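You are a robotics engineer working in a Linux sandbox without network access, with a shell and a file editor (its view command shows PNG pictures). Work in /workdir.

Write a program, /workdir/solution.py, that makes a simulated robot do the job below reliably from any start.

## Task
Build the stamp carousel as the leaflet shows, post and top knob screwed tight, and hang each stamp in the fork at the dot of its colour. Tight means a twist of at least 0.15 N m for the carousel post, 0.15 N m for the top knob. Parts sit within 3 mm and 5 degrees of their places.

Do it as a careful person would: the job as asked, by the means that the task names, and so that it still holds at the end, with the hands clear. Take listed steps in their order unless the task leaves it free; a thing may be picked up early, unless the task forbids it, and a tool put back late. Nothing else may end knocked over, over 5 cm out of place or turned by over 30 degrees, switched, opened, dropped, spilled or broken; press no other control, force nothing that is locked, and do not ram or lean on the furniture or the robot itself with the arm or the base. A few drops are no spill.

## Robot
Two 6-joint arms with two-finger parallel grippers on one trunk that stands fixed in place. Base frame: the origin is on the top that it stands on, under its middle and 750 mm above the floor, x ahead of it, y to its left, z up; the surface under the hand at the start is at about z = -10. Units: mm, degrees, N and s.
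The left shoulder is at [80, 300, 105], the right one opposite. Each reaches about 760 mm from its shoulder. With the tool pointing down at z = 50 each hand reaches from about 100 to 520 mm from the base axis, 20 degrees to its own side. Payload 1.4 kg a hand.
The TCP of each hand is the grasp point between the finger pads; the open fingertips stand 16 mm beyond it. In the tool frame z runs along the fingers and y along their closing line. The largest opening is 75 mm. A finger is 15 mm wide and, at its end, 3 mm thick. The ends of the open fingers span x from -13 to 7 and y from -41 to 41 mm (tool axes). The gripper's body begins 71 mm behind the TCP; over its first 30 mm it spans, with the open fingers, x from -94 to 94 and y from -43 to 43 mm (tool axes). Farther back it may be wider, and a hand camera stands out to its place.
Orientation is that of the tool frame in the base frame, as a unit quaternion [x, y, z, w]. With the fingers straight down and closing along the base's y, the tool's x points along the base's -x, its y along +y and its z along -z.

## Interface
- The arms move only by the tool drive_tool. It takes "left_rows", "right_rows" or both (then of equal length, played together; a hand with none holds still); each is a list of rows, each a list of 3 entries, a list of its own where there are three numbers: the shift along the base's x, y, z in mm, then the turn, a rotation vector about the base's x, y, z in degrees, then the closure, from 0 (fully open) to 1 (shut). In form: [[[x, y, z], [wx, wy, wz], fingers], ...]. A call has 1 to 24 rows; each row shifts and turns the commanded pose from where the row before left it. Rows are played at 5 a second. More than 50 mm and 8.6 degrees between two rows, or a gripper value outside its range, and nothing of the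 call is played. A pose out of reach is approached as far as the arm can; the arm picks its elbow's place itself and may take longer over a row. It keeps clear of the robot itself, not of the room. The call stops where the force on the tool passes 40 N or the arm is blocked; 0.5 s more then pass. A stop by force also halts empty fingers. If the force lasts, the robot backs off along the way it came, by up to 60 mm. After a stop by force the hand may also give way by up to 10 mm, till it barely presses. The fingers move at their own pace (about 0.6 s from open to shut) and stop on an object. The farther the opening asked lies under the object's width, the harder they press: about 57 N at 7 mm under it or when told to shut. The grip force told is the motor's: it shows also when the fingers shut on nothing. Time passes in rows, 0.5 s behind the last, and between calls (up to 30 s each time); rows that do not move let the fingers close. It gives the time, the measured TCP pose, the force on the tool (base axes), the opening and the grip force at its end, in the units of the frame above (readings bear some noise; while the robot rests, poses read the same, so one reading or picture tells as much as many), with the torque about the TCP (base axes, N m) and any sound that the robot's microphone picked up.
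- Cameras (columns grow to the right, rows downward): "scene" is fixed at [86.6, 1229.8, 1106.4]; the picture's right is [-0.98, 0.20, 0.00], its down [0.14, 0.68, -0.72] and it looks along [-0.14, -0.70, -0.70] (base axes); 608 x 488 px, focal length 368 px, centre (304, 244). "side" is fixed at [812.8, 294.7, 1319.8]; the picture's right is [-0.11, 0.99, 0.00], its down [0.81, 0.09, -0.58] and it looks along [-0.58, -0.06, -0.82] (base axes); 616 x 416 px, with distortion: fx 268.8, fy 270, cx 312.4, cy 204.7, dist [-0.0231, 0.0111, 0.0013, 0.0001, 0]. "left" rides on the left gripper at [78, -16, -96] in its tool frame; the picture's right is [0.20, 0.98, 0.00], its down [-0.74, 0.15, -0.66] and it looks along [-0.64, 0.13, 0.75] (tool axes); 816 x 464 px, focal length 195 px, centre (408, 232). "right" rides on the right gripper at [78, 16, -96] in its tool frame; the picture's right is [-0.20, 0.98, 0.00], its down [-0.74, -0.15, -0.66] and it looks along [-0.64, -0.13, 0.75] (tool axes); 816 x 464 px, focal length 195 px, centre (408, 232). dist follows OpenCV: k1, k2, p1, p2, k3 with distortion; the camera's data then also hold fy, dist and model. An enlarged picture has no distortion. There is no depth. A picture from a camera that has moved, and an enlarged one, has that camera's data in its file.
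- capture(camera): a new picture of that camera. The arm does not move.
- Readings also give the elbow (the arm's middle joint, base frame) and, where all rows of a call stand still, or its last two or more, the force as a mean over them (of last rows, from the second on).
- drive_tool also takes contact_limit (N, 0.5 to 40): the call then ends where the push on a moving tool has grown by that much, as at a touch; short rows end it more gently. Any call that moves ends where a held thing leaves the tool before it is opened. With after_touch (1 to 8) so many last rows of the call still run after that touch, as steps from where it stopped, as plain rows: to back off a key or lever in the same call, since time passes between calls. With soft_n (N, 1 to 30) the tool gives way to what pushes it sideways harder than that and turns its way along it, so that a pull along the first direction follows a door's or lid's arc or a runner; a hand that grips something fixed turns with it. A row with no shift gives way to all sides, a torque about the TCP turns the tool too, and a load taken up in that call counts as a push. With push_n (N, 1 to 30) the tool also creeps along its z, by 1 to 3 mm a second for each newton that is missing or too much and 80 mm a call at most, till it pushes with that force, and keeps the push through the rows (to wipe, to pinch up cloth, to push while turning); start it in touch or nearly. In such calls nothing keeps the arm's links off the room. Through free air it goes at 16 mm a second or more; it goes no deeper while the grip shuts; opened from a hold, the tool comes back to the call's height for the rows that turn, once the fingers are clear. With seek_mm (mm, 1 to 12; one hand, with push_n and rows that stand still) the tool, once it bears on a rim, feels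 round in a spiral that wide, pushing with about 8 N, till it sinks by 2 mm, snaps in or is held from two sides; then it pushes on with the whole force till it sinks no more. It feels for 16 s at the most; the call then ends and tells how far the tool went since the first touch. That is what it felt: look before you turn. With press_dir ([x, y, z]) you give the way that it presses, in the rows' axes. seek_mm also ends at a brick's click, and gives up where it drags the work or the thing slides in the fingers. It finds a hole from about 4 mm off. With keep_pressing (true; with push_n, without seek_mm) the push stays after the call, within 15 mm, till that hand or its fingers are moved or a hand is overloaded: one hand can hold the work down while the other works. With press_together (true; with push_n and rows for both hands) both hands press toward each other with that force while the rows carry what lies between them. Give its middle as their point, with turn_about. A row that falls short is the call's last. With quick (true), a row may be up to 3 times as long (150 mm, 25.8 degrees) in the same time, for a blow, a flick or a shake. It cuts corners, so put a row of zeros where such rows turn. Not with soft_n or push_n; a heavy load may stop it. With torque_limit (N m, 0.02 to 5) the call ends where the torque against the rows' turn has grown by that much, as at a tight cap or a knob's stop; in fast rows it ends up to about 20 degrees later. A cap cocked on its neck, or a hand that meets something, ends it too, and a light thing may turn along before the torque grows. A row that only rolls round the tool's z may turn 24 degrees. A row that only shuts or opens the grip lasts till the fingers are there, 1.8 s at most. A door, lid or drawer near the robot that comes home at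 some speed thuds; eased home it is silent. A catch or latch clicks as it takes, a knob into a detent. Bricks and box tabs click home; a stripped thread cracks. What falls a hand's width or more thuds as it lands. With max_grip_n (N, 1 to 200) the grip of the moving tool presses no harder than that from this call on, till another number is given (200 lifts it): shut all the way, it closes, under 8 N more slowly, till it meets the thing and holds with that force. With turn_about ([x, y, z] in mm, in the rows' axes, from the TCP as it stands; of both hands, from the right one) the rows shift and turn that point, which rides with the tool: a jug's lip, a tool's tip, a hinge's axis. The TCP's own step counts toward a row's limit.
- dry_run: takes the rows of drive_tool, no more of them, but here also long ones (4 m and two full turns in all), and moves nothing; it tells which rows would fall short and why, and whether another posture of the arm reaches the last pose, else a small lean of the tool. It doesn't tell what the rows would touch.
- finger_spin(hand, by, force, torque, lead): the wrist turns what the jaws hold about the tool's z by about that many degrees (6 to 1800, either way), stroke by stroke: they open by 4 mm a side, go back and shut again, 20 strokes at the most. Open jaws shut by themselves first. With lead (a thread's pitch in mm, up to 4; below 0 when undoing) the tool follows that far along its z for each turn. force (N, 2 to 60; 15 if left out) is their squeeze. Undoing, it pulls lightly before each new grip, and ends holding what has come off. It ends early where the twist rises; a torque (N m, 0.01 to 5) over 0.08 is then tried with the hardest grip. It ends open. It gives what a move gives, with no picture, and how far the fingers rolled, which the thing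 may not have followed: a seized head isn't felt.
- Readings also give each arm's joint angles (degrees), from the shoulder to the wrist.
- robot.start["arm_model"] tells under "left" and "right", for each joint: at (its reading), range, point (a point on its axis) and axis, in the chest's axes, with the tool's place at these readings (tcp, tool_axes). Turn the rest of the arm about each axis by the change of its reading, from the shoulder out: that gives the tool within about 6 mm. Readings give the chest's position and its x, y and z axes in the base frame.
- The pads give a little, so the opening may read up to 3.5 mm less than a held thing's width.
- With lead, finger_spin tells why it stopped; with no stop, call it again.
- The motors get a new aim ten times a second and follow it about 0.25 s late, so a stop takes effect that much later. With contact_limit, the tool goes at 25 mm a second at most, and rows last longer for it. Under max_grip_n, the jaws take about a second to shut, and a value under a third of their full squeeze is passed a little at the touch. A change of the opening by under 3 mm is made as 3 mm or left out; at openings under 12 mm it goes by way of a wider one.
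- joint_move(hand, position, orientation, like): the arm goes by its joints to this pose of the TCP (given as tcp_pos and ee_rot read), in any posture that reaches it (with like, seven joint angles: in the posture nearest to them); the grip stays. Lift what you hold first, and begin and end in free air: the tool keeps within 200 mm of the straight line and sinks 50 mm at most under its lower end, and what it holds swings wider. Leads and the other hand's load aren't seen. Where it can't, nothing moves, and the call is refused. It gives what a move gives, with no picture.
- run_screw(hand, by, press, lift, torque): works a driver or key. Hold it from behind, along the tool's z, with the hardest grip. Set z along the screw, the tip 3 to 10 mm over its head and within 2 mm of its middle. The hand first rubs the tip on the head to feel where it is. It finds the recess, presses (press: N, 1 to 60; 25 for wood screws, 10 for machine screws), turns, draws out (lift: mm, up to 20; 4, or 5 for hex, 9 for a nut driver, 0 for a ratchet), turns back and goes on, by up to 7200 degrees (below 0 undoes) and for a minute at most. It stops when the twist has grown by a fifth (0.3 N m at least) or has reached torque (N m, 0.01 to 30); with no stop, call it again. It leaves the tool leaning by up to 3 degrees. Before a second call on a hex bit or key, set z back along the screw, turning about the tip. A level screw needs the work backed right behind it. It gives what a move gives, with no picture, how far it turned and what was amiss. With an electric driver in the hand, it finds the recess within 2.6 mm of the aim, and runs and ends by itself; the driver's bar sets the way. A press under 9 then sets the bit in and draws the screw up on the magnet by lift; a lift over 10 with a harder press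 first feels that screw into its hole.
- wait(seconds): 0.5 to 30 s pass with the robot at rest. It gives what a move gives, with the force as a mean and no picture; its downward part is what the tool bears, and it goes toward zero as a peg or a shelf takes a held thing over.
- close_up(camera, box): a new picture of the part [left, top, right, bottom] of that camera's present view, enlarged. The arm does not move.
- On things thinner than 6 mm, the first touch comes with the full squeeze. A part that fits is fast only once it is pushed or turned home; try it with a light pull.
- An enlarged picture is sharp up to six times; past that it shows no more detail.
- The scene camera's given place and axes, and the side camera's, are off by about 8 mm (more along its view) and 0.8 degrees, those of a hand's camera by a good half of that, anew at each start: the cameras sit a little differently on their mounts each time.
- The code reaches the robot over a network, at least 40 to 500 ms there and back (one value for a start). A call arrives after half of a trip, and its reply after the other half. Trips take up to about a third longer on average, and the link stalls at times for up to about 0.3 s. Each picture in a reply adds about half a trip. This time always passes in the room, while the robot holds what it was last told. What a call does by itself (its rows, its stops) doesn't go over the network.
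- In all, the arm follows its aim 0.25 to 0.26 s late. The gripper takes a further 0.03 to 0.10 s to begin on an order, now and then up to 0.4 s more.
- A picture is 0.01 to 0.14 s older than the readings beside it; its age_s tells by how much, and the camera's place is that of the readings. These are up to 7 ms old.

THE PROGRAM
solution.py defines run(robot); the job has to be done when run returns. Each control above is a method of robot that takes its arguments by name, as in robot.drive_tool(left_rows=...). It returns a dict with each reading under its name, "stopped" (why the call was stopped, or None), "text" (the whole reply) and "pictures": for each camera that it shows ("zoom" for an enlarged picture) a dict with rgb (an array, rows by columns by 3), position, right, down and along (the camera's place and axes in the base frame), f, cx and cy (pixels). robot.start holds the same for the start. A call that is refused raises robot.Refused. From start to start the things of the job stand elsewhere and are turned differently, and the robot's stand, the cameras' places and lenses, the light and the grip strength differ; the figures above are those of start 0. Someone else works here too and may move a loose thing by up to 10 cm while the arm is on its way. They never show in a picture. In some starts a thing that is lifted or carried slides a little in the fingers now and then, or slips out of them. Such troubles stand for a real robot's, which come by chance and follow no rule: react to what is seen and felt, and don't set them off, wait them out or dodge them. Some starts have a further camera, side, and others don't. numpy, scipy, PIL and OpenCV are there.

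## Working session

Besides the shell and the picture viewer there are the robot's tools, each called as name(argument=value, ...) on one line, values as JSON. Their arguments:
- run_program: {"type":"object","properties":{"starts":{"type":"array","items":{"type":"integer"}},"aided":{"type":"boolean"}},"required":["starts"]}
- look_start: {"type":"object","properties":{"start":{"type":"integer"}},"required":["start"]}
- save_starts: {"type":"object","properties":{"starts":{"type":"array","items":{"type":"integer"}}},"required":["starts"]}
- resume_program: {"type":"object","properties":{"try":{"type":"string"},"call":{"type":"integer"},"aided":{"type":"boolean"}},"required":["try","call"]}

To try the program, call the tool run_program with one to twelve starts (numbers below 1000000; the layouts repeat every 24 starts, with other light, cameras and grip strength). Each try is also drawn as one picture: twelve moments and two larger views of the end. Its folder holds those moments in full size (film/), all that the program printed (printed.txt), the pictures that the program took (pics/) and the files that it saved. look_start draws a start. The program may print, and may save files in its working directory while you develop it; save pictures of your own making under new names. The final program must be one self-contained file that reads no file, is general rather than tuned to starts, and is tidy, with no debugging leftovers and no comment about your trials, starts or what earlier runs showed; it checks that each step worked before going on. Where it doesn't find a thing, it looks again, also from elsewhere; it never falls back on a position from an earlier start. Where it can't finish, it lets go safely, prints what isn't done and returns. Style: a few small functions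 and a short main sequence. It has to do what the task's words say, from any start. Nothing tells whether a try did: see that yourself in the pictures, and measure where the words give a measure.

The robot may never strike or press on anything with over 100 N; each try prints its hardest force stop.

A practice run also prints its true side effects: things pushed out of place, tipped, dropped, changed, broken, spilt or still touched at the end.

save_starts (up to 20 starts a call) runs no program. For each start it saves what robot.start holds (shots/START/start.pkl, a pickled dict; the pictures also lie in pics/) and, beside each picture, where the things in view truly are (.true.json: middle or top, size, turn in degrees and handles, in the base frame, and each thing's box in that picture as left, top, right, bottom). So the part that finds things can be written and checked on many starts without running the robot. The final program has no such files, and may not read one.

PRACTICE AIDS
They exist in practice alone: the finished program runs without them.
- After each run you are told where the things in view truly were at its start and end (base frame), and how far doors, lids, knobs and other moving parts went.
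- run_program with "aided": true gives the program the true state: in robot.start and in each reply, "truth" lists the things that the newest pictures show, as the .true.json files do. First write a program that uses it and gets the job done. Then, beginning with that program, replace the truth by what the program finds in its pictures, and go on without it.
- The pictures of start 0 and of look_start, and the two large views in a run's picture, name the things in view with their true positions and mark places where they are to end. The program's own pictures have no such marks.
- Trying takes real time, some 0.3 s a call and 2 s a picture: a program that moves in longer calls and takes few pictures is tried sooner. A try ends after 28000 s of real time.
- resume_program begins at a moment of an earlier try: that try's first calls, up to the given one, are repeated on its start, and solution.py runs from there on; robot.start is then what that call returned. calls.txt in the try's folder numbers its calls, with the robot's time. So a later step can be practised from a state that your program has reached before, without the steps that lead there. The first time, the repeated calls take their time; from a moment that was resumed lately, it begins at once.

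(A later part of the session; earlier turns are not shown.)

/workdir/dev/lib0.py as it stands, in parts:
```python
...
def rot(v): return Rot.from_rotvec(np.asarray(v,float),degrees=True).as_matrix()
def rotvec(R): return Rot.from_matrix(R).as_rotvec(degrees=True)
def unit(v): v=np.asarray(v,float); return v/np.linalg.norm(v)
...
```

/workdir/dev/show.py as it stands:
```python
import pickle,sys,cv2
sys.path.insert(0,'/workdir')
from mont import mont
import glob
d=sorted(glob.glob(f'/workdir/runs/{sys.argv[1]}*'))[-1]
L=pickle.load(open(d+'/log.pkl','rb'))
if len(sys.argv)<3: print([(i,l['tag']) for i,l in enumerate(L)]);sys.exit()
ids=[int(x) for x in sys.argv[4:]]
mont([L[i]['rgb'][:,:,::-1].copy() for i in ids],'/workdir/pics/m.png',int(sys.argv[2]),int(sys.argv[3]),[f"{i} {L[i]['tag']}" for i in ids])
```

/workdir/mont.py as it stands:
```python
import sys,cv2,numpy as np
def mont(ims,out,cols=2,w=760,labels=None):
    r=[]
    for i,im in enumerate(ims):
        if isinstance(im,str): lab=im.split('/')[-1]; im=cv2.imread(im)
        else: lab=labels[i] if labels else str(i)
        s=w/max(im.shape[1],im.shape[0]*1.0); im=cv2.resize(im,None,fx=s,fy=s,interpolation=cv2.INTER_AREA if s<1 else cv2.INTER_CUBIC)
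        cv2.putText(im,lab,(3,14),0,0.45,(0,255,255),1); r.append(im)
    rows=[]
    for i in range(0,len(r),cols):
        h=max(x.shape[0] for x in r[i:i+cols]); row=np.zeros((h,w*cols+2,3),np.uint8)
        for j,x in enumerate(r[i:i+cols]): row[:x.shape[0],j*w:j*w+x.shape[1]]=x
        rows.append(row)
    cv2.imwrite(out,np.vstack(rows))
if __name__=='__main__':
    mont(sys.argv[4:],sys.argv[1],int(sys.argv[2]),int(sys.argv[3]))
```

run_program(starts=[4,53,25], aided=true)

```text
start 4: the program ran to its end; ended at 285 s after 162 calls; force stops 0; side effects: none; picture: runs/007_start4/film.png
truly, at the start (base frame, mm): carousel foot middle [323.0, -141.0, 9.0], turned -111.0 degrees; brass collar middle [352.0, -17.0, 9.0], turned -43.0 degrees; red urgent stamp middle [351.0, -418.0, 33.0], turned -72.0 degrees; blue copy stamp middle [302.0, -331.0, 33.0], turned -92.0 degrees; green paid stamp middle [405.0, -420.0, 33.0], turned 67.0 degrees; yellow draft stamp middle [242.0, -329.0, 33.0], turned -92.0 degrees; purple filed stamp middle [300.0, -407.0, 33.0], turned -92.0 degrees; white sent stamp middle [422.0, -335.0, 33.0], turned -92.0 degrees; orange void stamp middle [170.0, -461.0, 25.0], turned 97.0 degrees; black checked stamp middle [323.0, -257.0, 25.0], turned 149.0 degrees; stamp wheel middle [384.0, 102.0, 13.0], turned -92.0 degrees; carousel post middle [466.0, -9.0, 54.0], turned -92.0 degrees; top knob middle [268.0, 104.0, 16.0], turned 1.0 degrees; stamp board middle [331.0, -370.0, -1.0], turned -92.0 degrees; carousel parts board middle [357.0, 85.0, 5.0], turned -92.0 degrees; carousel leaflet middle [617.0, -182.0, 128.0], turned -91.0 degrees
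truly, at the end (base frame, mm): carousel foot middle [323.0, -141.0, 9.0], turned -111.0 degrees; brass collar middle [352.0, -17.0, 9.0], turned -43.0 degrees; red urgent stamp middle [351.0, -418.0, 33.0], turned -72.0 degrees; blue copy stamp middle [302.0, -331.0, 33.0], turned -92.0 degrees; green paid stamp middle [405.0, -420.0, 33.0], turned 67.0 degrees; yellow draft stamp middle [242.0, -329.0, 33.0], turned -92.0 degrees; purple filed stamp middle [300.0, -407.0, 33.0], turned -92.0 degrees; white sent stamp middle [422.0, -335.0, 33.0], turned -92.0 degrees; orange void stamp middle [170.0, -461.0, 25.0], turned 97.0 degrees; black checked stamp middle [323.0, -257.0, 25.0], turned 149.0 degrees; stamp wheel middle [384.0, 102.0, 13.0], turned -92.0 degrees; carousel post middle [466.0, -9.0, 54.0], turned -92.0 degrees; top knob middle [268.0, 104.0, 16.0], turned 1.0 degrees; stamp board middle [331.0, -370.0, -1.0], turned -92.0 degrees; carousel parts board middle [357.0, 85.0, 5.0], turned -92.0 degrees; label feeder middle [220.0, -576.0, -122.0], turned -92.0 degrees
truly, parts that move: desktop drawer slides from 0 (shut) to 200 (open) mm: 200 at the start, 200 to 200 on the way, 200 at the end
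.4 ] [ 0.38 -2.54  0.78] F [5.1 5.1 3.5] T [ 0.01 -0.2  -0.02] gap 75.0  stops so far: 1
right t 226.5 cmd [334.88  47.74 192.5 ] err [ 1.42 -6.34 -1.4 ] [-1.62  0.81 -2.84] F [-5.3 -6.6 -5.6] T [-0.11  0.01 -0.09] gap 75.0  stops so far: 1
right t 229.5 cmd [290.43  -3.64 169.17] err [1.57 3.54 1.63] [0.6  0.48 1.39] F [-4.4 -7.9 -6. ] T [ 0.16 -0.01  0.11] gap 75.0  stops so far: 1
right t 233.0 cmd [236.34 -20.41 175.86] err [ 0.36  2.51 -3.66] [-0.93  1.9  -1.86] F [3.7 4.5 3.1] T [-0.04  0.17  0.01] gap 75.0  stops so far: 1
right t 239.8 cmd [ 319.14 -102.15  187.71] err [ 2.06  2.05 -0.31] [-0.73 -1.28  1.55] F [-7.8 -2.1 -6.5] T [-0.05 -0.16  0.  ] gap 75.0  stops so far: 1
right t 243.4 cmd [330.91  85.26 185.77] err [-5.81 -4.26 -2.27] [-0.27  0.59  1.9 ] F [-5.7 -7.2 -5.1] T [-0.07  0.09  0.14] gap 75.0  stops so far: 1
right t 246.6 cmd [ 237.8  -203.62  194.86] err [8.7  9.42 2.54] [ 0.97 -0.18 -1.49] F [2.8 2.6 4. ] T [-0.03 -0.12 -0.04] gap 75.0  stops so far: 1
right t 250.2 cmd [342.17  93.74 152.18] err [-4.17 -3.74  2.32] [-0.29  1.82  0.91] F [-7.8 -8.6 -6. ] T [-0.08  0.07  0.08] gap 75.0  stops so far: 1
right t 252.2 cmd [237.74 144.96 169.99] err [-2.14  4.64  6.61] [ 1.79  2.26 -0.32] F [ -5.2 -13.   -8. ] T [ 0.15  0.05 -0.02] gap 75.0  stops so far: 1
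right t 256.5 cmd [ 260.67 -229.32  127.57] err [0.13 2.62 1.53] [-0.45  1.6  -0.4 ] F [2.1 2.7 3. ] T [-0.1   0.03 -0.11] gap 75.0  stops so far: 1
right t 263.0 cmd [298.35  61.94 156.32] err [-2.05  0.26 -1.22] [ 0.61  1.15 -1.3 ] F [-2.2 -9.3 -5.3] T [ 0.11  0.13 -0.03] gap 75.0  stops so far: 1
right t 265.2 cmd [245.5    5.56 152.58] err [ 9.1   8.84 -1.18] [-1.51 -2.19  0.14] F [3.6 6.1 3.9] T [ 0.01 -0.13  0.01] gap 75.0  stops so far: 1
right t 267.1 cmd [237.45 -80.17 162.44] err [1.15 4.67 0.76] [-0.82  1.23  0.5 ] F [3.7 2.4 3.6] T [-0.08  0.08  0.1 ] gap 75.0  stops so far: 1
right t 271.3 cmd [318.1  124.28 152.66] err [-7.   -0.28  0.74] [-0.95  0.9   2.83] F [ -6.5 -10.5  -5.6] T [-0.06  0.06  0.09] gap 75.0  stops so far: 1
right t 276.1 cmd [211.51 -41.67 166.58] err [6.99 8.07 1.72] [-0.15 -0.38 -2.57] F [3.1 4.2 3.6] T [ 0.07 -0.1  -0.08] gap 75.0  stops so far: 1
right t 278.0 cmd [261.36  49.05 149.36] err [ 1.34  2.75 -1.36] [ 1.16  0.73 -2.35] F [-0.3 -7.6 -4.3] T [ 0.11  0.09 -0.05] gap 75.0  stops so far: 1
right t 285.0 cmd [ 283.19 -381.23  179.15] err [1.51 2.03 1.55] [-0.47  1.54  1.63] F [ 5.1 -0.5  4.5] T [-0.07  0.13  0.04] gap 75.0  stops so far: 1

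start 53: the program ran to its end; ended at 317 s after 169 calls; force stops 0; side effects: none; picture: runs/007_start53/film.png
truly, at the start (base frame, mm): carousel foot middle [332.0, -119.0, 13.0], turned -91.0 degrees; brass collar middle [275.0, -26.0, 4.0], turned -122.0 degrees; red urgent stamp middle [377.0, -373.0, 37.0], turned -87.0 degrees; blue copy stamp middle [272.0, -225.0, 29.0], turned -114.0 degrees; green paid stamp middle [449.0, -401.0, 37.0], turned 67.0 degrees; yellow draft stamp middle [254.0, -302.0, 37.0], turned -87.0 degrees; purple filed stamp middle [325.0, -409.0, 37.0], turned 174.0 degrees; white sent stamp middle [412.0, -222.0, 29.0], turned -66.0 degrees; orange void stamp middle [149.0, -443.0, 29.0], turned -152.0 degrees; black checked stamp middle [333.0, -225.0, 29.0], turned 22.0 degrees; stamp wheel middle [360.0, 138.0, 16.0], turned -87.0 degrees; nylon spacer middle [212.0, 122.0, 11.0], turned -30.0 degrees; carousel post middle [451.0, 34.0, 57.0], turned -87.0 degrees; top knob middle [236.0, 177.0, 19.0], turned 74.0 degrees; stamp board middle [345.0, -336.0, 3.0], turned -87.0 degrees; carousel parts board middle [335.0, 119.0, 8.0], turned -87.0 degrees
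truly, at the end (base frame, mm): carousel foot middle [332.0, -119.0, 13.0], turned -91.0 degrees; brass collar middle [275.0, -26.0, 4.0], turned -122.0 degrees; red urgent stamp middle [377.0, -373.0, 37.0], turned -87.0 degrees; blue copy stamp middle [272.0, -225.0, 29.0], turned -114.0 degrees; green paid stamp middle [449.0, -401.0, 37.0], turned 67.0 degrees; yellow draft stamp middle [254.0, -302.0, 37.0], turned -87.0 degrees; purple filed stamp middle [325.0, -409.0, 37.0], turned 174.0 degrees; white sent stamp middle [412.0, -222.0, 29.0], turned -66.0 degrees; orange void stamp middle [149.0, -443.0, 29.0], turned -152.0 degrees; black checked stamp middle [333.0, -225.0, 29.0], turned 22.0 degrees; stamp wheel middle [360.0, 138.0, 16.0], turned -87.0 degrees; nylon spacer middle [212.0, 122.0, 11.0], turned -30.0 degrees; carousel post middle [451.0, 34.0, 57.0], turned -87.0 degrees; top knob middle [236.0, 177.0, 19.0], turned 74.0 degrees; stamp board middle [345.0, -336.0, 3.0], turned -87.0 degrees; carousel parts board middle [335.0, 119.0, 8.0], turned -87.0 degrees
truly, parts that move: brown postal box front bottom flap turns from 90 (shut) to 0 (open) degrees: 0 at the start, 0 to 0 on the way, 0 at the end
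 -3.1 -12.2  -6.3] T [-0.09  0.03  0.11] gap 75.0  
right t 249.9 cmd [ 260.67 -229.32  127.57] err [-0.87  1.22  1.43] [-0.79  0.98 -0.67] F [1.1 1.7 4.4] T [-0.04  0.1  -0.1 ] gap 75.0  
right t 256.4 cmd [298.35  61.94 156.32] err [-0.75 -3.34 -1.52] [ 1.29  0.96 -1.32] F [-3.2 -8.2 -4.7] T [ 0.13  0.05 -0.05] gap 75.0  
right t 258.6 cmd [245.5    5.56 152.58] err [ 9.3   5.54 -1.88] [-0.57 -2.43  0.32] F [3.8 5.9 3.8] T [ 0.06 -0.14  0.09] gap 75.0  
right t 262.9 cmd [ 347.67 -121.08  159.42] err [-3.37  1.88 -1.52] [ 0.33 -0.31  2.4 ] F [-7.5 -3.7 -5.4] T [ 0.11 -0.08  0.05] gap 75.0  
right t 266.3 cmd [252.45 113.44 126.39] err [ 3.25 -4.14 10.91] [ 0.59  0.11 -1.77] F [ 0.1 -0.1  2.9] T [-0.14  0.05 -0.12] gap 75.0  
right t 268.7 cmd [237.45 -80.17 162.44] err [-0.65 10.47  4.36] [ 2.19  0.83 -0.83] F [0.6 4.8 3. ] T [ 0.15  0.02 -0.03] gap 75.0  
right t 270.8 cmd [251.08  55.55 128.25] err [  4.62 -11.25  -5.75] [-1.54  0.43 -2.1 ] F [-2.8 -7.2 -2.9] T [-0.11  0.03 -0.14] gap 75.0  
right t 277.2 cmd [250.84 -85.64 161.7 ] err [ 8.26  2.54 -0.1 ] [-0.64 -1.96  1.28] F [5.2 3.8 3.7] T [-0.06 -0.17  0.02] gap 75.0  
right t 279.8 cmd [318.1  124.28 152.66] err [-5.9  -5.98 -2.66] [-0.63  1.47  1.47] F [-5.1 -8.8 -5.4] T [-0.11  0.01  0.12] gap 75.0  
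right t 284.6 cmd [211.51 -41.67 166.58] err [6.39 4.37 1.92] [ 0.99 -0.26 -2.53] F [2.9 4.  3.6] T [ 0.09 -0.06 -0.08] gap 75.0  
right t 286.5 cmd [261.36  49.05 149.36] err [ 1.24 -2.25 -3.66] [ 1.29  0.95 -2.33] F [-2.1 -7.8 -4.8] T [ 0.11  0.03 -0.09] gap 75.0  
right t 293.7 cmd [259.92 -35.39 182.68] err [  1.38   0.19 -12.08] [-2.06  0.14  2.37] F [-0.2  1.5 -3.4] T [-0.01 -0.13  0.05] gap 75.0  
right t 300.7 cmd [ 226.82 -130.93  129.84] err [ 0.48 -1.17  0.36] [ 0.25  0.94 -2.49] F [3.2 4.3 3.7] T [-0.03  0.13 -0.06] gap 75.0  
right t 303.9 cmd [326.13  76.11 186.98] err [ 6.17 -5.11  3.22] [-0.01 -1.26  0.52] F [ -4.6 -13.   -8.2] T [-0.01 -0.11  0.09] gap 75.0  
right t 306.5 cmd [334.11 -81.47 177.88] err [ 1.39 -1.03 -2.98] [-2.29  0.28  1.31] F [4.3 4.9 4.7] T [-0.13  0.    0.03] gap 75.0  
right t 310.1 cmd [289.84  -1.36 154.89] err [ 0.66  1.06 -5.19] [-0.32  1.89 -1.46] F [4.6 5.3 2.3] T [-0.09  0.12 -0.03] gap 75.0  
right t 312.9 cmd [187.97  38.84 195.91] err [7.23 0.96 1.59] [ 0.83 -2.21  1.37] F [-2.1 -8.2 -6.9] T [ 0.03 -0.11  0.07] gap 75.0  
right t 317.2 cmd [ 283.19 -381.23  179.15] err [2.11 5.33 0.55] [0.32 0.83 1.81] F [ 5.3 -0.6  5. ] T [0.07 0.04 0.09] gap 75.0

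start 25: the program ran to its end; ended at 308 s after 166 calls; force stops 0; side effects: none; picture: runs/007_start25/film.png
truly, at the start (base frame, mm): carousel foot middle [357.0, -140.0, 10.0], turned -115.0 degrees; brass collar middle [341.0, 1.0, 9.0], turned -71.0 degrees; red urgent stamp middle [336.0, -393.0, 34.0], turned -90.0 degrees; blue copy stamp middle [325.0, -250.0, 26.0], turned -171.0 degrees; green paid stamp middle [396.0, -393.0, 34.0], turned -90.0 degrees; yellow draft stamp middle [216.0, -316.0, 34.0], turned -90.0 degrees; purple filed stamp middle [276.0, -393.0, 34.0], turned -90.0 degrees; white sent stamp middle [410.0, -262.0, 26.0], turned -18.0 degrees; orange void stamp middle [226.0, -454.0, 26.0], turned -13.0 degrees; black checked stamp middle [347.0, -342.0, 34.0], turned 19.0 degrees; stamp wheel middle [344.0, 118.0, 13.0], turned -90.0 degrees; carousel post middle [470.0, 61.0, 8.0], turned -21.0 degrees; top knob middle [122.0, 187.0, 8.0], turned -3.0 degrees; stamp board middle [306.0, -355.0, 0.0], turned -90.0 degrees; carousel parts board middle [318.0, 100.0, 5.0], turned -90.0 degrees; carousel leaflet middle [597.0, -146.0, 128.0], turned -90.0 degrees
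truly, at the end (base frame, mm): carousel foot middle [357.0, -140.0, 10.0], turned -115.0 degrees; brass collar middle [341.0, 1.0, 9.0], turned -71.0 degrees; red urgent stamp middle [336.0, -393.0, 34.0], turned -90.0 degrees; blue copy stamp middle [325.0, -250.0, 26.0], turned -171.0 degrees; green paid stamp middle [396.0, -393.0, 34.0], turned -90.0 degrees; yellow draft stamp middle [216.0, -316.0, 34.0], turned -90.0 degrees; purple filed stamp middle [276.0, -393.0, 34.0], turned -90.0 degrees; white sent stamp middle [410.0, -262.0, 26.0], turned -18.0 degrees; orange void stamp middle [226.0, -454.0, 26.0], turned -13.0 degrees; black checked stamp middle [347.0, -342.0, 34.0], turned 19.0 degrees; stamp wheel middle [344.0, 118.0, 13.0], turned -90.0 degrees; carousel post middle [470.0, 61.0, 8.0], turned -21.0 degrees; top knob middle [122.0, 187.0, 8.0], turned -3.0 degrees; stamp board middle [306.0, -355.0, 0.0], turned -90.0 degrees; carousel parts board middle [318.0, 100.0, 5.0], turned -90.0 degrees; label feeder middle [201.0, -564.0, -122.0], turned -90.0 degrees
truly, parts that move: brown postal box front bottom flap turns from 90 (shut) to 0 (open) degrees: 0 at the start, 0 to 0 on the way, 0 at the end; brown postal box back bottom flap turns from 90 (shut) to 0 (open) degrees: 0 at the start, 0 to 0 on the way, 0 at the end
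 -5.4] T [-0.09 -0.01 -0.16] gap 75.0  
right t 233.3 cmd [236.34 -20.41 175.86] err [-2.04  1.21 -4.86] [-0.73  2.53 -0.11] F [1.5 4.1 2.8] T [-0.06  0.11 -0.02] gap 75.0  
right t 240.2 cmd [ 319.14 -102.15  187.71] err [ 1.76 -1.75 -0.71] [-0.96 -1.73  1.58] F [-5.  -1.5 -5.4] T [-0.07 -0.14  0.1 ] gap 75.0  
right t 243.8 cmd [330.91  85.26 185.77] err [-7.91 -7.56 -1.27] [-1.15  0.31  2.16] F [-5.7 -6.  -2.9] T [-0.07  0.09  0.11] gap 75.0  
right t 251.8 cmd [196.6  -47.11 181.17] err [0.9  6.11 3.13] [ 1.23  1.14 -1.57] F [2.7 3.  2.9] T [ 0.14  0.07 -0.01] gap 75.0  
right t 258.3 cmd [ 237.8  -203.62  194.86] err [ 0.4  -1.58 -3.26] [-0.75 -0.9   1.77] F [-5.3 -0.2 -6.3] T [-0.06 -0.14  0.09] gap 75.0  
right t 264.9 cmd [ 209.56 -154.6   117.02] err [ 2.44 -2.5   1.88] [-1.36 -0.31 -2.09] F [4.1 2.2 2.6] T [-0.14  0.   -0.08] gap 75.0  
right t 270.3 cmd [342.17  93.74 152.18] err [-2.37 -8.24  2.12] [-0.63  0.07  1.97] F [ -5.7 -10.   -5.2] T [-0.03  0.1   0.11] gap 75.0  
right t 272.3 cmd [237.74 144.96 169.99] err [-3.84  0.74  3.61] [ 1.64  1.38 -0.47] F [ -4.  -11.6  -6.5] T [ 0.11  0.05 -0.04] gap 75.0  
right t 276.7 cmd [ 260.67 -229.32  127.57] err [-2.87 -0.88  1.03] [-0.82  0.97 -0.56] F [2.5 2.6 3.1] T [-0.04  0.11 -0.1 ] gap 75.0  
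right t 283.4 cmd [298.35  61.94 156.32] err [-2.65 -1.94 -2.22] [ 1.27  1.15 -0.93] F [-2.2 -6.8 -3.9] T [ 0.04  0.06 -0.03] gap 75.0  
right t 285.6 cmd [245.5    5.56 152.58] err [ 9.7   6.34 -0.88] [-0.61 -2.58  0.44] F [4.1 5.5 3.7] T [ 0.04 -0.18  0.03] gap 75.0  
right t 290.0 cmd [ 347.67 -121.08  159.42] err [-2.77  2.08 -0.22] [ 0.3  -0.32  2.61] F [-6.9 -3.2 -4.7] T [ 0.1  -0.09  0.13] gap 75.0  
right t 293.2 cmd [252.45 113.44 126.39] err [ 1.05 -3.34  9.51] [ 0.37  0.01 -1.82] F [-1.4 -1.7  2.8] T [-0.11  0.02 -0.08] gap 75.0  
right t 295.6 cmd [237.45 -80.17 162.44] err [-1.65  9.17  2.56] [ 2.15  0.81 -0.68] F [0.9 3.7 2.8] T [0.17 0.07 0.04] gap 75.0  
right t 297.6 cmd [251.08  55.55 128.25] err [  1.42 -10.95  -3.45] [-1.34  0.25 -2.01] F [-2.1 -5.9 -3.1] T [-0.12  0.03 -0.12] gap 75.0  
right t 302.9 cmd [228.65 -68.36 172.63] err [3.65 7.36 0.47] [ 0.63 -0.66  2.17] F [2.9 5.2 4.1] T [ 0.09 -0.07  0.13] gap 75.0  
right t 304.7 cmd [250.84 -85.64 161.7 ] err [ 3.26 -3.26 -4.  ] [-2.5  -0.5   0.17] F [3.9 2.1 4.4] T [-0.15 -0.03  0.04] gap 75.0  
right t 307.5 cmd [ 283.19 -381.23  179.15] err [ 2.61  5.73 -8.35] [ 1.59  0.55 -0.32] F [-0.2  0.9 -3.9] T [ 0.07 -0.11 -0.03] gap 75.0
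```

```bash
cd /workdir; ls runs; python3 dev/show.py 005 4 400 0 1 2 3 4 5 6 7 36 37 38 39
```

```text
003_start0
004_start0
007_start25
007_start4
007_start53Traceback (most recent call last):
  File "/workdir/dev/show.py", line 5, in <module>
    d=sorted(glob.glob(f'/workdir/runs/{sys.argv[1]}*'))[-1]
      ~~~~~~~~~~~~~~~~~~~~~~~~~~~~~~~~~~~~~~~~~~~~~~~~~~^^^^
IndexError: list index out of range
```

View /workdir/pics/m.png

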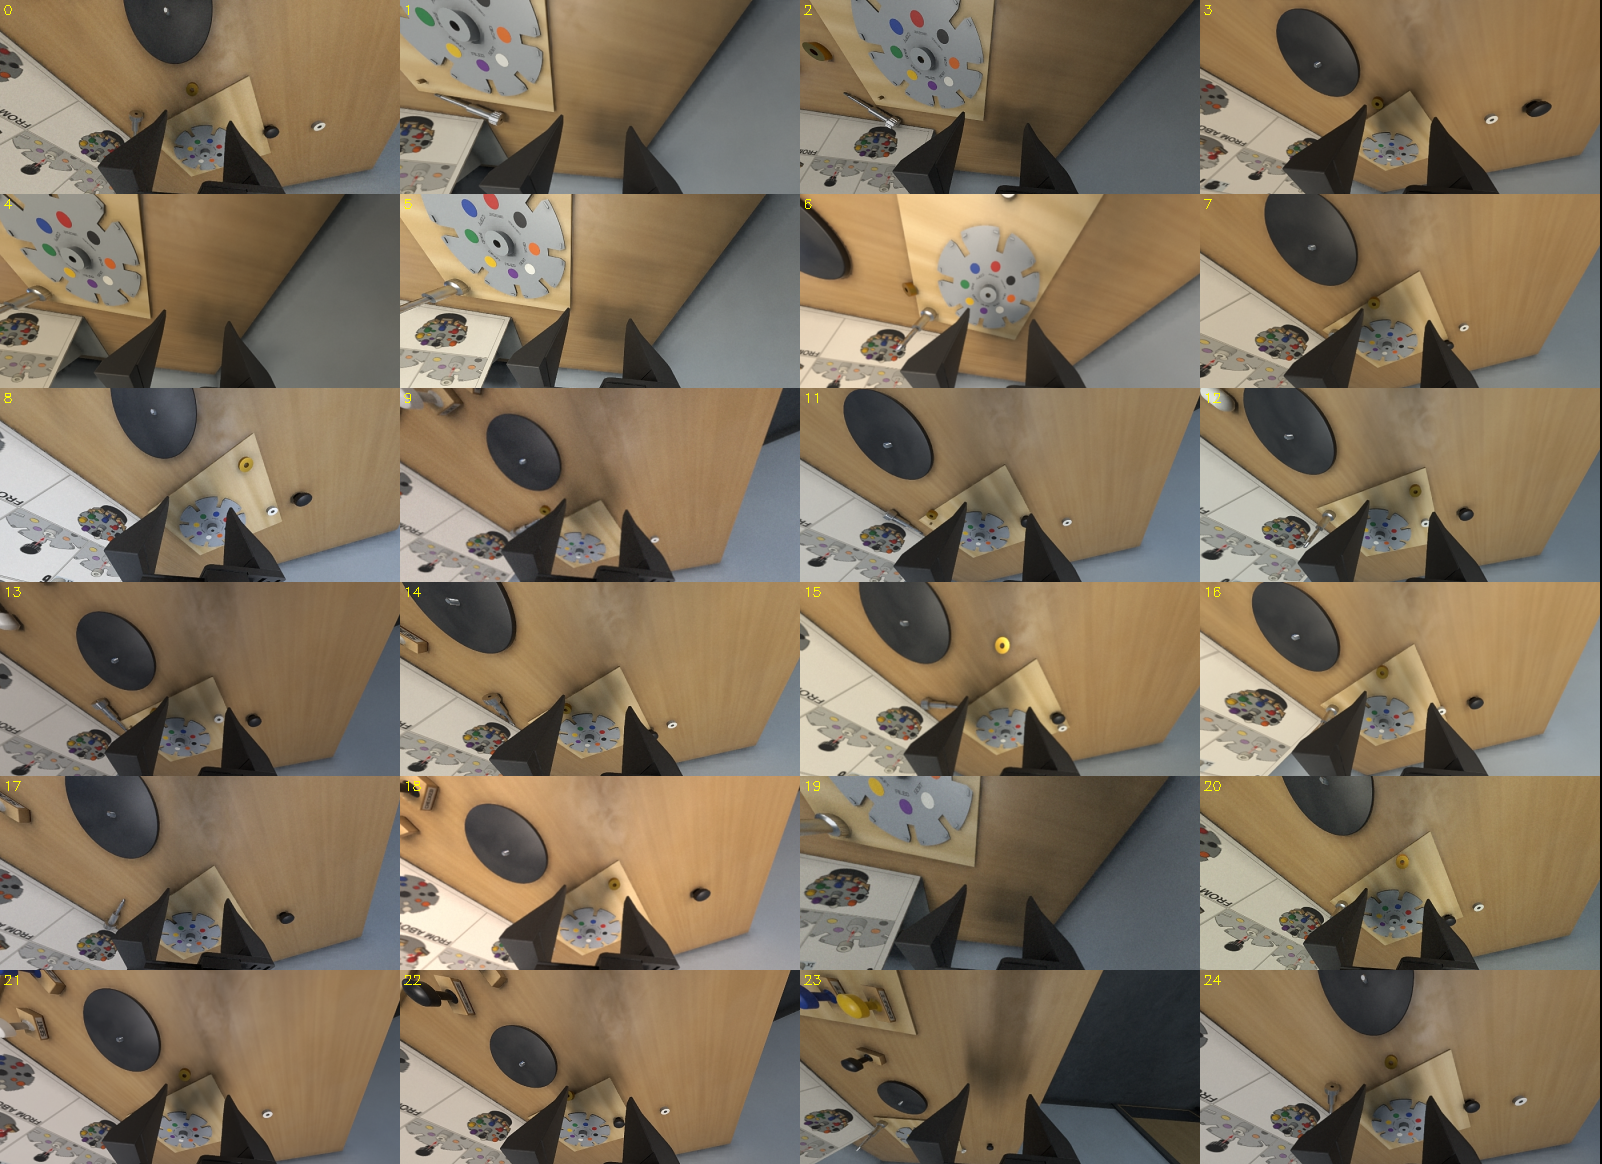

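```bash
cd /workdir && python3 dev/show.py 007_start4 4 380 0 1 2 3 4 5 36 37; grep -h -v "gap 75.0  *\(stops so far: .\)\?$" runs/007*/printed.txt | cut -c1-400
```

```text
left t 1.8 cmd [283.19 381.23 179.15] err [  0.71 -11.13   1.55] [-2.02  0.55 -2.58] F [ 4.1 -4.9  4.7] T [ 0.39  0.18 -0.2 ] gap 74.6  
left t 46.5 cmd [240.95 180.23 183.58] err [ 0.75 -1.33 -1.68] [ 1.36  1.65 -1.52] F [-0.5 -0.7 -0.9] T [-0.03 -0.02  0.08] gap 75.0 stopped in row 7 (left hand): the arm was blocked (forearm on something outside); the commanded pose is now the measured one the left forearm leant on something, up to 24 N | stops so far: 1 | stopped in row 7 (left hand): the arm was blocked (forearm on something ou
left t 149.8 cmd [283.19 381.23 179.15] err [ 3.21 -8.33 -9.05] [-1.44 -1.18 -5.46] F [ 2.2 -3.9 -4.5] T [ 0.26  0.03 -0.22] gap 74.9  stops so far: 1
```

View /workdir/pics/m.png

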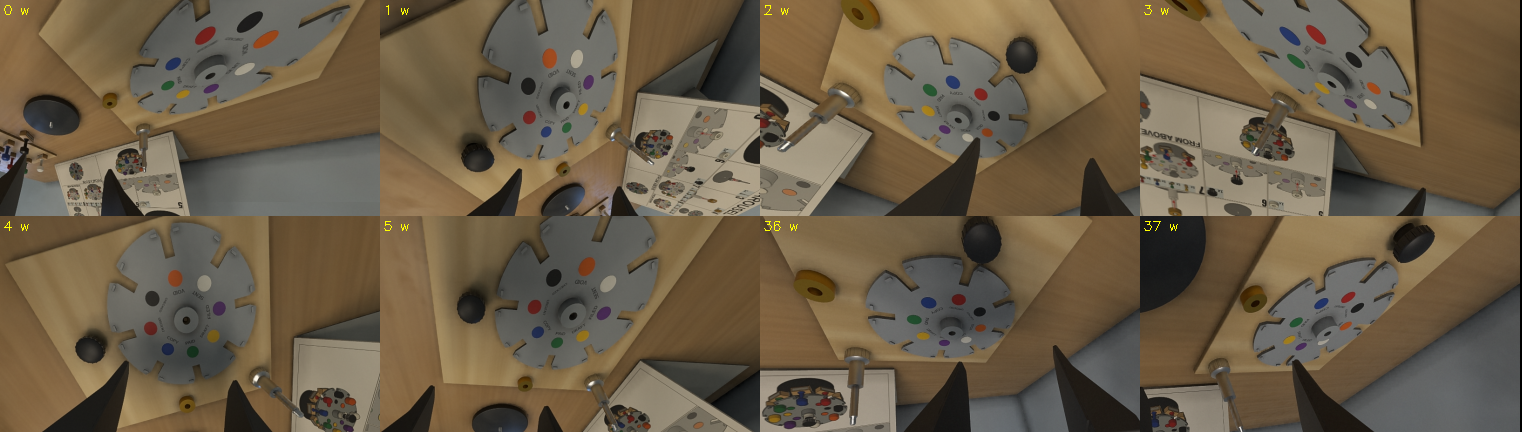

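```bash
cd /workdir && cat > dev/v0.py <<'E'
import sys;sys.path.insert(0,'/workdir/dev');sys.path.insert(0,'/workdir')
from lib0 import *
from mont import mont
import glob
from scipy.optimize import least_squares
def load(n): return pickle.load(open(sorted(glob.glob(f'/workdir/runs/{n}*'))[-1]+'/log.pkl','rb'))
class View:
    def __init__(s,pic):
        s.pic=pic;s.rgb=pic['rgb'];s.f=pic['f'];s.c=np.array([pic['cx'],pic['cy']])-0.5;s.C=np.array(pic['position'],float)
        s.K=Rot.from_matrix(np.array([pic['right'],pic['down'],pic['along']]).T).as_matrix()
        s.img=cv2.GaussianBlur(np.log(s.rgb.astype(np.float32)+12),(0,0),1.0)
    def proj(s,X):
        v=(np.asarray(X)-s.C)@s.K;return s.c+s.f*v[...,:2]/np.maximum(v[...,2:],1)
    def at(s,uv,img=None):
        uv=np.asarray(uv,np.float32);return cv2.remap(s.img if img is None else img,uv[...,0],uv[...,1],cv2.INTER_LINEAR,borderMode=cv2.BORDER_REPLICATE)
    def inside(s,uv,m=3): return (uv[...,0]>m)&(uv[...,1]>m)&(uv[...,0]<s.rgb.shape[1]-m)&(uv[...,1]<s.rgb.shape[0]-m)
    def match(s,P,T,w):
        u=s.proj(P);t=s.proj(P+.1*T)-u;t/=np.linalg.norm(t,axis=1)[:,None]+1e-9;n=t[:,::-1]*[1,-1]
        k=np.arange(-w-1,w+1.01,.5);U=u[:,None]+k[:,None]*n[:,None]
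        S=sum(s.at(U+a*t[:,None]) for a in(-1.5,0,1.5))/3
        G=np.linalg.norm(S[:,2:]-S[:,:-2],axis=2);k=k[1:-1]
        pk=(G[:,1:-1]>=G[:,2:])&(G[:,1:-1]>=G[:,:-2])
        sc=G[:,1:-1]*pk*np.exp(-(k[1:-1]/w)**2);i=sc.argmax(1)+1;r=np.arange(len(P))
        a,b,c=G[r,i-1],G[r,i],G[r,i+1];d=k[i]+.5*np.clip(.5*(a-c)/(a-2*b+c-1e-9),-1,1)
        wt=np.clip(b/.04,0,1)**2*(sc.max(1)>0)*s.inside(u)
        return u+d[:,None]*n,n,wt
    def draw(s,P,im=None,col=(0,255,0)):
        im=s.rgb[:,:,::-1].copy() if im is None else im
        for u in s.proj(P):
            if s.inside(u,1): im[int(u[1]+.5),int(u[0]+.5)]=col
        return im
def circle(c,r,n=24,a=None):
    a=np.linspace(0,2*np.pi,n,endpoint=False) if a is None else a
    return np.array(c)+r*np.c_[np.cos(a),np.sin(a),0*a],np.c_[-np.sin(a),np.cos(a),0*a]
def seg(a,b,n=5):
    a,b=np.array(a,float),np.array(b,float);return a+(b-a)*((np.arange(n)+.5)/n)[:,None],np.tile(unit(b-a),(n,1))
def cat(E): return np.vstack([e[0] for e in E]),np.vstack([e[1] for e in E])
E
python3 - <<'E'
import sys;sys.path.insert(0,'/workdir/dev')
from v0 import *
L=load('007_start4');v=View(L[4]);s=816/380
pts=(np.array([[151,328],[168,349],[193,351],[213,335],[219,308],[204,283],[175,278],[152,298]])-[0,216])*s
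a=np.radians(45*np.arange(8));O=np.c_[42*np.cos(a),42*np.sin(a),0*a]
Km=np.array([[v.f,0,v.c[0]],[0,v.f,v.c[1]],[0,0,1]])
for sg in(1,-1):
    ok,rv,tv=cv2.solvePnP(O*[1,sg,1],pts,Km,None,flags=cv2.SOLVEPNP_IPPE);R=v.K@cv2.Rodrigues(rv)[0];p=v.C+v.K@tv.ravel();print(sg,p,rotvec(R))
    if R[2,2]>0:
        g=np.arange(-100,100,.25);X,Y=np.meshgrid(g,-g);P=np.dstack([X,Y,0*X])@R.T+p
        im=v.at(v.proj(P),v.rgb)[:,:,::-1].copy()
        for k in range(0,800,40): im[k,::4]=255;im[::4,k]=255
        cv2.imwrite('pics/m.png',im)
E
```

```text
1 [379.55 112.21  14.81] [  1.52  -2.02 179.6 ]
-1 [379.55 112.21  14.81] [  -0.6  -179.02   -2.01]
```

View /workdir/pics/m.png

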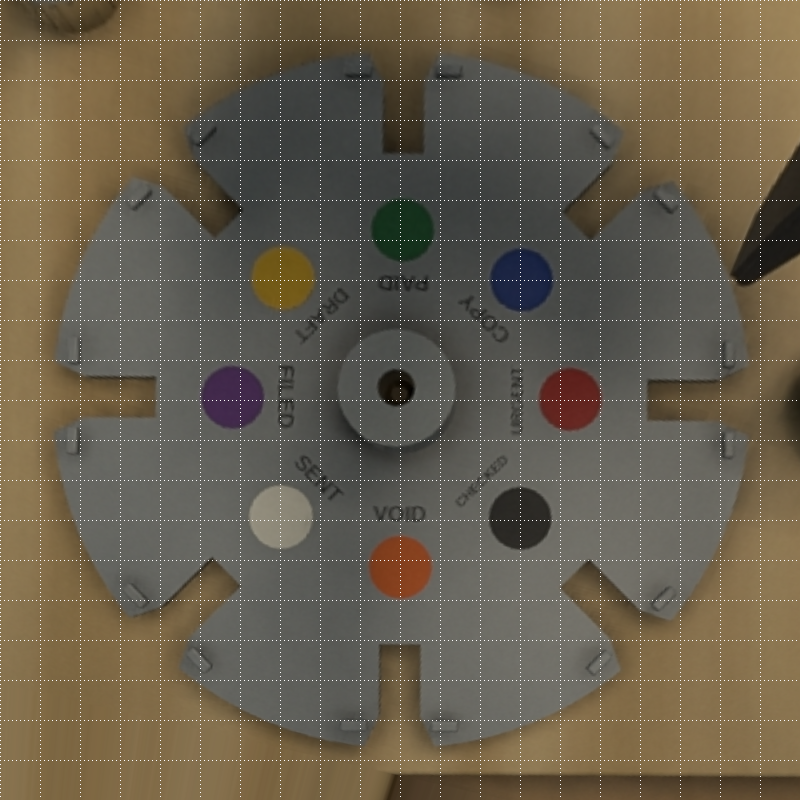

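```bash
cd /workdir && cat > dev/a1.py <<'E'
from v0 import *
DOT=np.array([[150,45,45],[40,60,140],[35,100,55],[190,145,30],[95,50,120],[200,195,175],[190,85,35],[45,45,45]],float)
A8=np.radians(45*np.arange(8));D8=np.c_[np.cos(A8),np.sin(A8),0*A8]
def wheel_edges(C,g):
    E=[circle(d*43,g[0],16) for d in D8]
    for d in D8:
        t=np.array([-d[1],d[0],0])
        if (C-d*63)@d<0:E.append(seg(d*g[1]-4*t,d*g[1]+4*t,4))
        for sg in(1,-1):
            if (C-sg*5*t)@t*sg>0:E.append(seg(d*66+sg*g[2]*t,d*80+sg*g[2]*t,5))
    P,T=circle([0,0,g[3]],g[4],32);k=np.einsum('ij,ij->i',C-P,P*[1,1,0])<0;E.append((P[k],T[k]))
    E.append(circle([0,0,g[3]],g[5],12))
    return cat(E)
def init(v,p,R):
    ref=np.log(DOT+12)-np.log(np.array([130,130,130.])+12);best=None
    g=np.arange(-36,37,2.5);S=np.stack(np.meshgrid(g,g,[-12,0,12]),-1).reshape(-1,3)
    for yaw in(-6,0,6):
        M=rot([0,0,yaw])@R
        off=np.array([[5,0,0],[-5,0,0],[0,5,0],[0,-5,0]])
        a=v.at(v.proj(p+S[:,None]+((D8*43)[:,None]+off).reshape(-1,3)@M.T)).reshape(len(S),8,4,3);b=v.at(v.proj(p+S[:,None]+(D8*56)@M.T))
        c=np.minimum(np.linalg.norm(a-b[:,:,None]-ref[:,None],axis=3),1).mean((1,2));i=c.argmin()
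        if best is None or c[i]<best[0]:best=(c[i],p+S[i],M)
    return best
def fit(v,p,R,g):
    for w in(8,5,3,2,2):
        C=R.T@(v.C-p);P,T=wheel_edges(C,g);u,n,wt=v.match(P@R.T+p,T@R.T,w)
        f=lambda x:np.sqrt(wt)*((v.proj(P@(rot(x[3:])@R).T+p+x[:3])-u)*n).sum(1)
        o=least_squares(f,np.zeros(6),loss='cauchy',f_scale=w/6);p=p+o.x[:3];R=rot(o.x[3:])@R
    return p,R,(C,u,n,wt),((abs(o.fun)<.5)&(wt>.5)).mean()
if __name__=='__main__':
    g=np.array([8,63,5.25,16,13,4.3]);out={}
    for run in('007_start4','007_start25','007_start53'):
        L=load(run);res=[]
        t=[t for l in L for t in l['truth'] if t['name']=='stamp wheel'][0]
        for l in L:
            v=View(l);c,p,R=init(v,np.array(t['centre'])-[0,0,6.5],rot([0,0,t['yaw']-90]))
            p,R,m,ok=fit(v,p,R,g)
            if ok>.6:res.append((v,p,R,m))
        N=len(res)
        from scipy.sparse import lil_matrix
        def F(x): return np.concatenate([np.sqrt(m[3])*((v.proj(wheel_edges(m[0],x[:6])[0]@(rot(x[9+6*i:12+6*i])@R).T+p+x[6+6*i:9+6*i])-m[1])*m[2]).sum(1) for i,(v,p,R,m) in enumerate(res)])
        ns=[len(r[3][3]) for r in res];J=lil_matrix((sum(ns),6+6*N));J[:,:6]=1
        for i in range(N):J[sum(ns[:i]):sum(ns[:i+1]),6+6*i:12+6*i]=1
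        o=least_squares(F,np.r_[g,np.zeros(6*N)],jac_sparsity=J,loss='cauchy',f_scale=.4,max_nfev=25);g=o.x[:6];print(run,N,g,np.median(abs(o.fun)))
        D=[]
        for i,(v,p,R,m) in enumerate(res):
            p,R,m,ok=fit(v,p+o.x[6+6*i:9+6*i],rot(o.x[9+6*i:12+6*i])@R,g)
            D.append(dict({k:x for k,x in v.pic.items() if k not in('rgb','truth')},C=v.C,K=v.K,wp=p,wR=R,ok=ok))
        out[run]=(t,D)
    pickle.dump(out,open('/workdir/dev/a1.pkl','wb'))
E
time python3 dev/a1.py; python3 - <<'E'
import sys;sys.path.insert(0,'/workdir/dev')
from v0 import *
for run,(t,D) in pickle.load(open('/workdir/dev/a1.pkl','rb')).items():
    W=np.array(t['centre'])-[0,0,6.5];WR=rot([0,0,t['yaw']-90])
    for side in(1,-1):
      for d in [d for d in D if d['side']==side][:(10 if run.endswith('25') else 2)]:
        E=WR@d['wR'].T; tp=E@(d['p']-d['wp'])+W
        print(side,d['q'].round(),'ok %.2f'%d['ok'],'dp',(tp-d['p']).round(1),'dr',rotvec(E).round(1),'tool',(d['R'].T@(tp-d['p'])).round(1),(d['R'].T@rotvec(E)).round(1))
E
```

```text
Traceback (most recent call last):
  File "/workdir/dev/a1.py", line 44, in <module>
    o=least_squares(F,np.r_[g,np.zeros(6*N)],jac_sparsity=J,loss='cauchy',f_scale=.4,max_nfev=25);g=o.x[:6];print(run,N,g,np.median(abs(o.fun)))
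  File "/workdir/dev/a1.py", line 41, in F
    def F(x): return np.concatenate([np.sqrt(m[3])*((v.proj(wheel_edges(m[0],x[:6])[0]@(rot(x[9+6*i:12+6*i])@R).T+p+x[6+6*i:9+6*i])-m[1])*m[2]).sum(1) for i,(v,p,R,m) in enumerate(res)])
                                                     ~~~~~~~~~~~~~~~~~~~~~~~~~~~~~~~~~~~~~~~~~~~~~~~~~~~~~~~~~~~~~~~~~~~~~~~~~~~~~~^~~~~
ValueError: operands could not be broadcast together with shapes (213,2) (212,2) 

real	0m8.650s
user	0m9.391s
sys	0m0.363s
Traceback (most recent call last):
  File "<stdin>", line 3, in <module>
FileNotFoundError: [Errno 2] No such file or directory: '/workdir/dev/a1.pkl'
```

```bash
cd /workdir && sed -i "s/k=np.einsum('ij,ij->i',C-P,P\*\[1,1,0\])<0/k=circle([0,0,0],1,32)[0]@C<13/" dev/a1.py; time python3 dev/a1.py; cat > dev/a2.py <<'E'
from v0 import *
for run,(t,D) in pickle.load(open('/workdir/dev/a1.pkl','rb')).items():
    W=np.array(t['centre'])-[0,0,6.5];WR=rot([0,0,t['yaw']-90])
    for side in(1,-1):
      for d in [d for d in D if d['side']==side][:(8 if run.endswith('25') else 2)]:
        E=WR@d['wR'].T; tp=E@(d['p']-d['wp'])+W
        print(side,d['q'].round(),'ok %.2f'%d['ok'],'dp',(tp-d['p']).round(1),'dr',rotvec(E).round(1),'tool',(d['R'].T@(tp-d['p'])).round(1),(d['R'].T@rotvec(E)).round(1))
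E
python3 dev/a2.py
```

```text
007_start4 71 [ 7.91 62.83  5.28 14.92 13.94  4.19] 0.15585199126536242
007_start25 72 [ 7.86 62.74  5.27 14.85 13.95  4.16] 0.14721453352180638
007_start53 72 [ 7.9  62.67  5.29 14.84 13.92  4.21] 0.15701822269663887
1 [ 56.  -3. 102.  49.  91.   0.] ok 0.84 dp [-3.  -3.8 -1.5] dr [-1.3 -2.  -1.8] tool [-0.4 -4.7  2. ] [ 0.2 -2.2  2. ]
1 [ 41. -20. 129.  36.  91. -76.] ok 0.89 dp [ 0.5 -5.   4.3] dr [-0.6 -2.  -1.8] tool [-4.6  4.5 -1.4] [-1.8 -0.8  1.9]
-1 [58. 27. 74. 49. 92. 23.] ok 0.92 dp [-10.2  -2.7   2.2] dr [-0.5 -1.1  0.2] tool [ 7.9  4.3 -5.9] [ 0.8 -0.5 -0.8]
-1 [ 29. -11. 113.  51.  77.   3.] ok 0.83 dp [-9.7 -3.1  4.1] dr [-0.7 -1.4  0.1] tool [ 7.2  3.4 -7.6] [ 1.  -0.8 -0.9]
1 [ 40. -20. 129.  36.  90. -77.] ok 0.86 dp [ 1.7 -4.  -4.1] dr [ 0.9 -2.   0.4] tool [-2.1  0.4  5.6] [-1.3  1.6  0.8]
1 [ 35.   2.  96.  82. 100.  72.] ok 0.94 dp [-0.3 -1.8 -8.2] dr [ 0.7 -1.5 -1.1] tool [ 2.6 -1.7  7.9] [ 0.5 -1.7  0.9]
1 [12.  8. 87. 83. 91. -6.] ok 0.91 dp [ 0.8 -0.1 -6.9] dr [ 1.5 -1.5 -0.6] tool [-0.6  0.   7. ] [-1.9 -1.   0.6]
1 [ 55.  16.  90.  52.  96. -94.] ok 0.65 dp [ 1.2 -5.1 -5.8] dr [ 0.6 -2.1  0.1] tool [-2.5  2.5  6.9] [-0.6  2.   0.6]
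1 [30.  2. 93. 62. 83. 67.] ok 0.93 dp [ 0.5 -3.7 -8.2] dr [ 1.4 -1.6 -0.6] tool [2.2 0.3 8.7] [-0.2 -1.8  1.4]
1 [ 42.   3.  90.  78.  83. -50.] ok 0.93 dp [ 1.6 -4.3 -7.4] dr [ 0.9 -2.3 -0. ] tool [-2.8  1.5  8.1] [-2.2  1.   0.5]
1 [ 18. -24. 122.  63.  80.  20.] ok 0.89 dp [ 1.4 -1.1 -7.6] dr [ 1.7 -1.6 -0.6] tool [0.6 1.  7.7] [-1.4 -1.3  1.4]
1 [ 24. -11. 112.  47.  90.  42.] ok 0.88 dp [ 1.6 -0.6 -6.1] dr [ 1.5 -1.2 -0.1] tool [1.3 1.3 6.1] [-0.8 -1.4  1.1]
-1 [ 27.   3. 101.  57.  89.  14.] ok 0.85 dp [-1.5 -0.9  3.4] dr [ 0.6 -0.8  1.8] tool [ 0.5 -0.1 -3.8] [-1.  -0.8 -1.6]
-1 [ 36.  -2. 104.  64.  86.  32.] ok 0.90 dp [-0.1 -1.4  2.5] dr [ 0.8 -1.   1.6] tool [-0.2 -0.8 -2.7] [-1.  -0.8 -1.7]
-1 [35.  5. 88. 65. 92.  0.] ok 0.90 dp [-2.2  1.7  3.3] dr [ 0.9 -0.7  1.7] tool [-0.4  2.5 -3.5] [-0.9 -1.2 -1.4]
-1 [ 66.   6. 102.  40.  98.  -4.] ok 0.84 dp [-3.4 -1.3  1.8] dr [ 0.3 -0.4  1.8] tool [ 1.   2.2 -3.2] [-0.7 -0.7 -1.6]
-1 [ 68.  34.  58.  65.  97. -84.] ok 0.95 dp [-2.4  1.9  1.6] dr [ 0.4 -0.3  1.3] tool [-2.9 -1.1 -1.6] [ 0.6 -0.5 -1.2]
-1 [23.  9. 98. 74. 71. 51.] ok 0.89 dp [ 0.1 -0.9  2.2] dr [ 1.2 -1.6  1.7] tool [ 0.  -0.3 -2.4] [-1.3 -0.4 -2.2]
-1 [ 36. -17. 114.  56.  92.  39.] ok 0.87 dp [-3.  -1.1  3. ] dr [ 0.6 -0.8  1.6] tool [ 1.5 -0.2 -4.1] [-1.3 -0.3 -1.3]
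-1 [ 48. -34. 116.  62.  90.  25.] ok 0.87 dp [-2.7 -1.5  2.4] dr [ 0.6 -1.1  1.4] tool [ 1.3  0.6 -3.6] [-0.9 -0.9 -1.4]
1 [ 40. -20. 130.  35.  90. -77.] ok 0.91 dp [0.2 3.8 2.7] dr [ 0.1 -0.6  1.9] tool [ 3.1  0.4 -3.5] [-0.7  1.3 -1.3]
1 [ 36.   2.  96.  82. 100.  72.] ok 0.94 dp [-4.5 -2.7  1.9] dr [-0.  -0.5  0.2] tool [ 4.8  0.7 -2.7] [ 0.3 -0.4 -0.3]
-1 [ 65.   6. 103.  40.  97.  -5.] ok 0.75 dp [  2.6 -13.9  -8.1] dr [-1.8  3.1  1.1] tool [14.7 -6.7  1.8] [-2.5  2.7 -0.2]
-1 [ 67.  34.  58.  66.  97. -84.] ok 0.98 dp [  6.3  -7.9 -10.6] dr [-1.4  2.6 -0.2] tool [8.6 7.7 9. ] [-2.5 -1.5  0.6]
real	0m53.560s
user	1m0.648s
sys	0m0.458s
```

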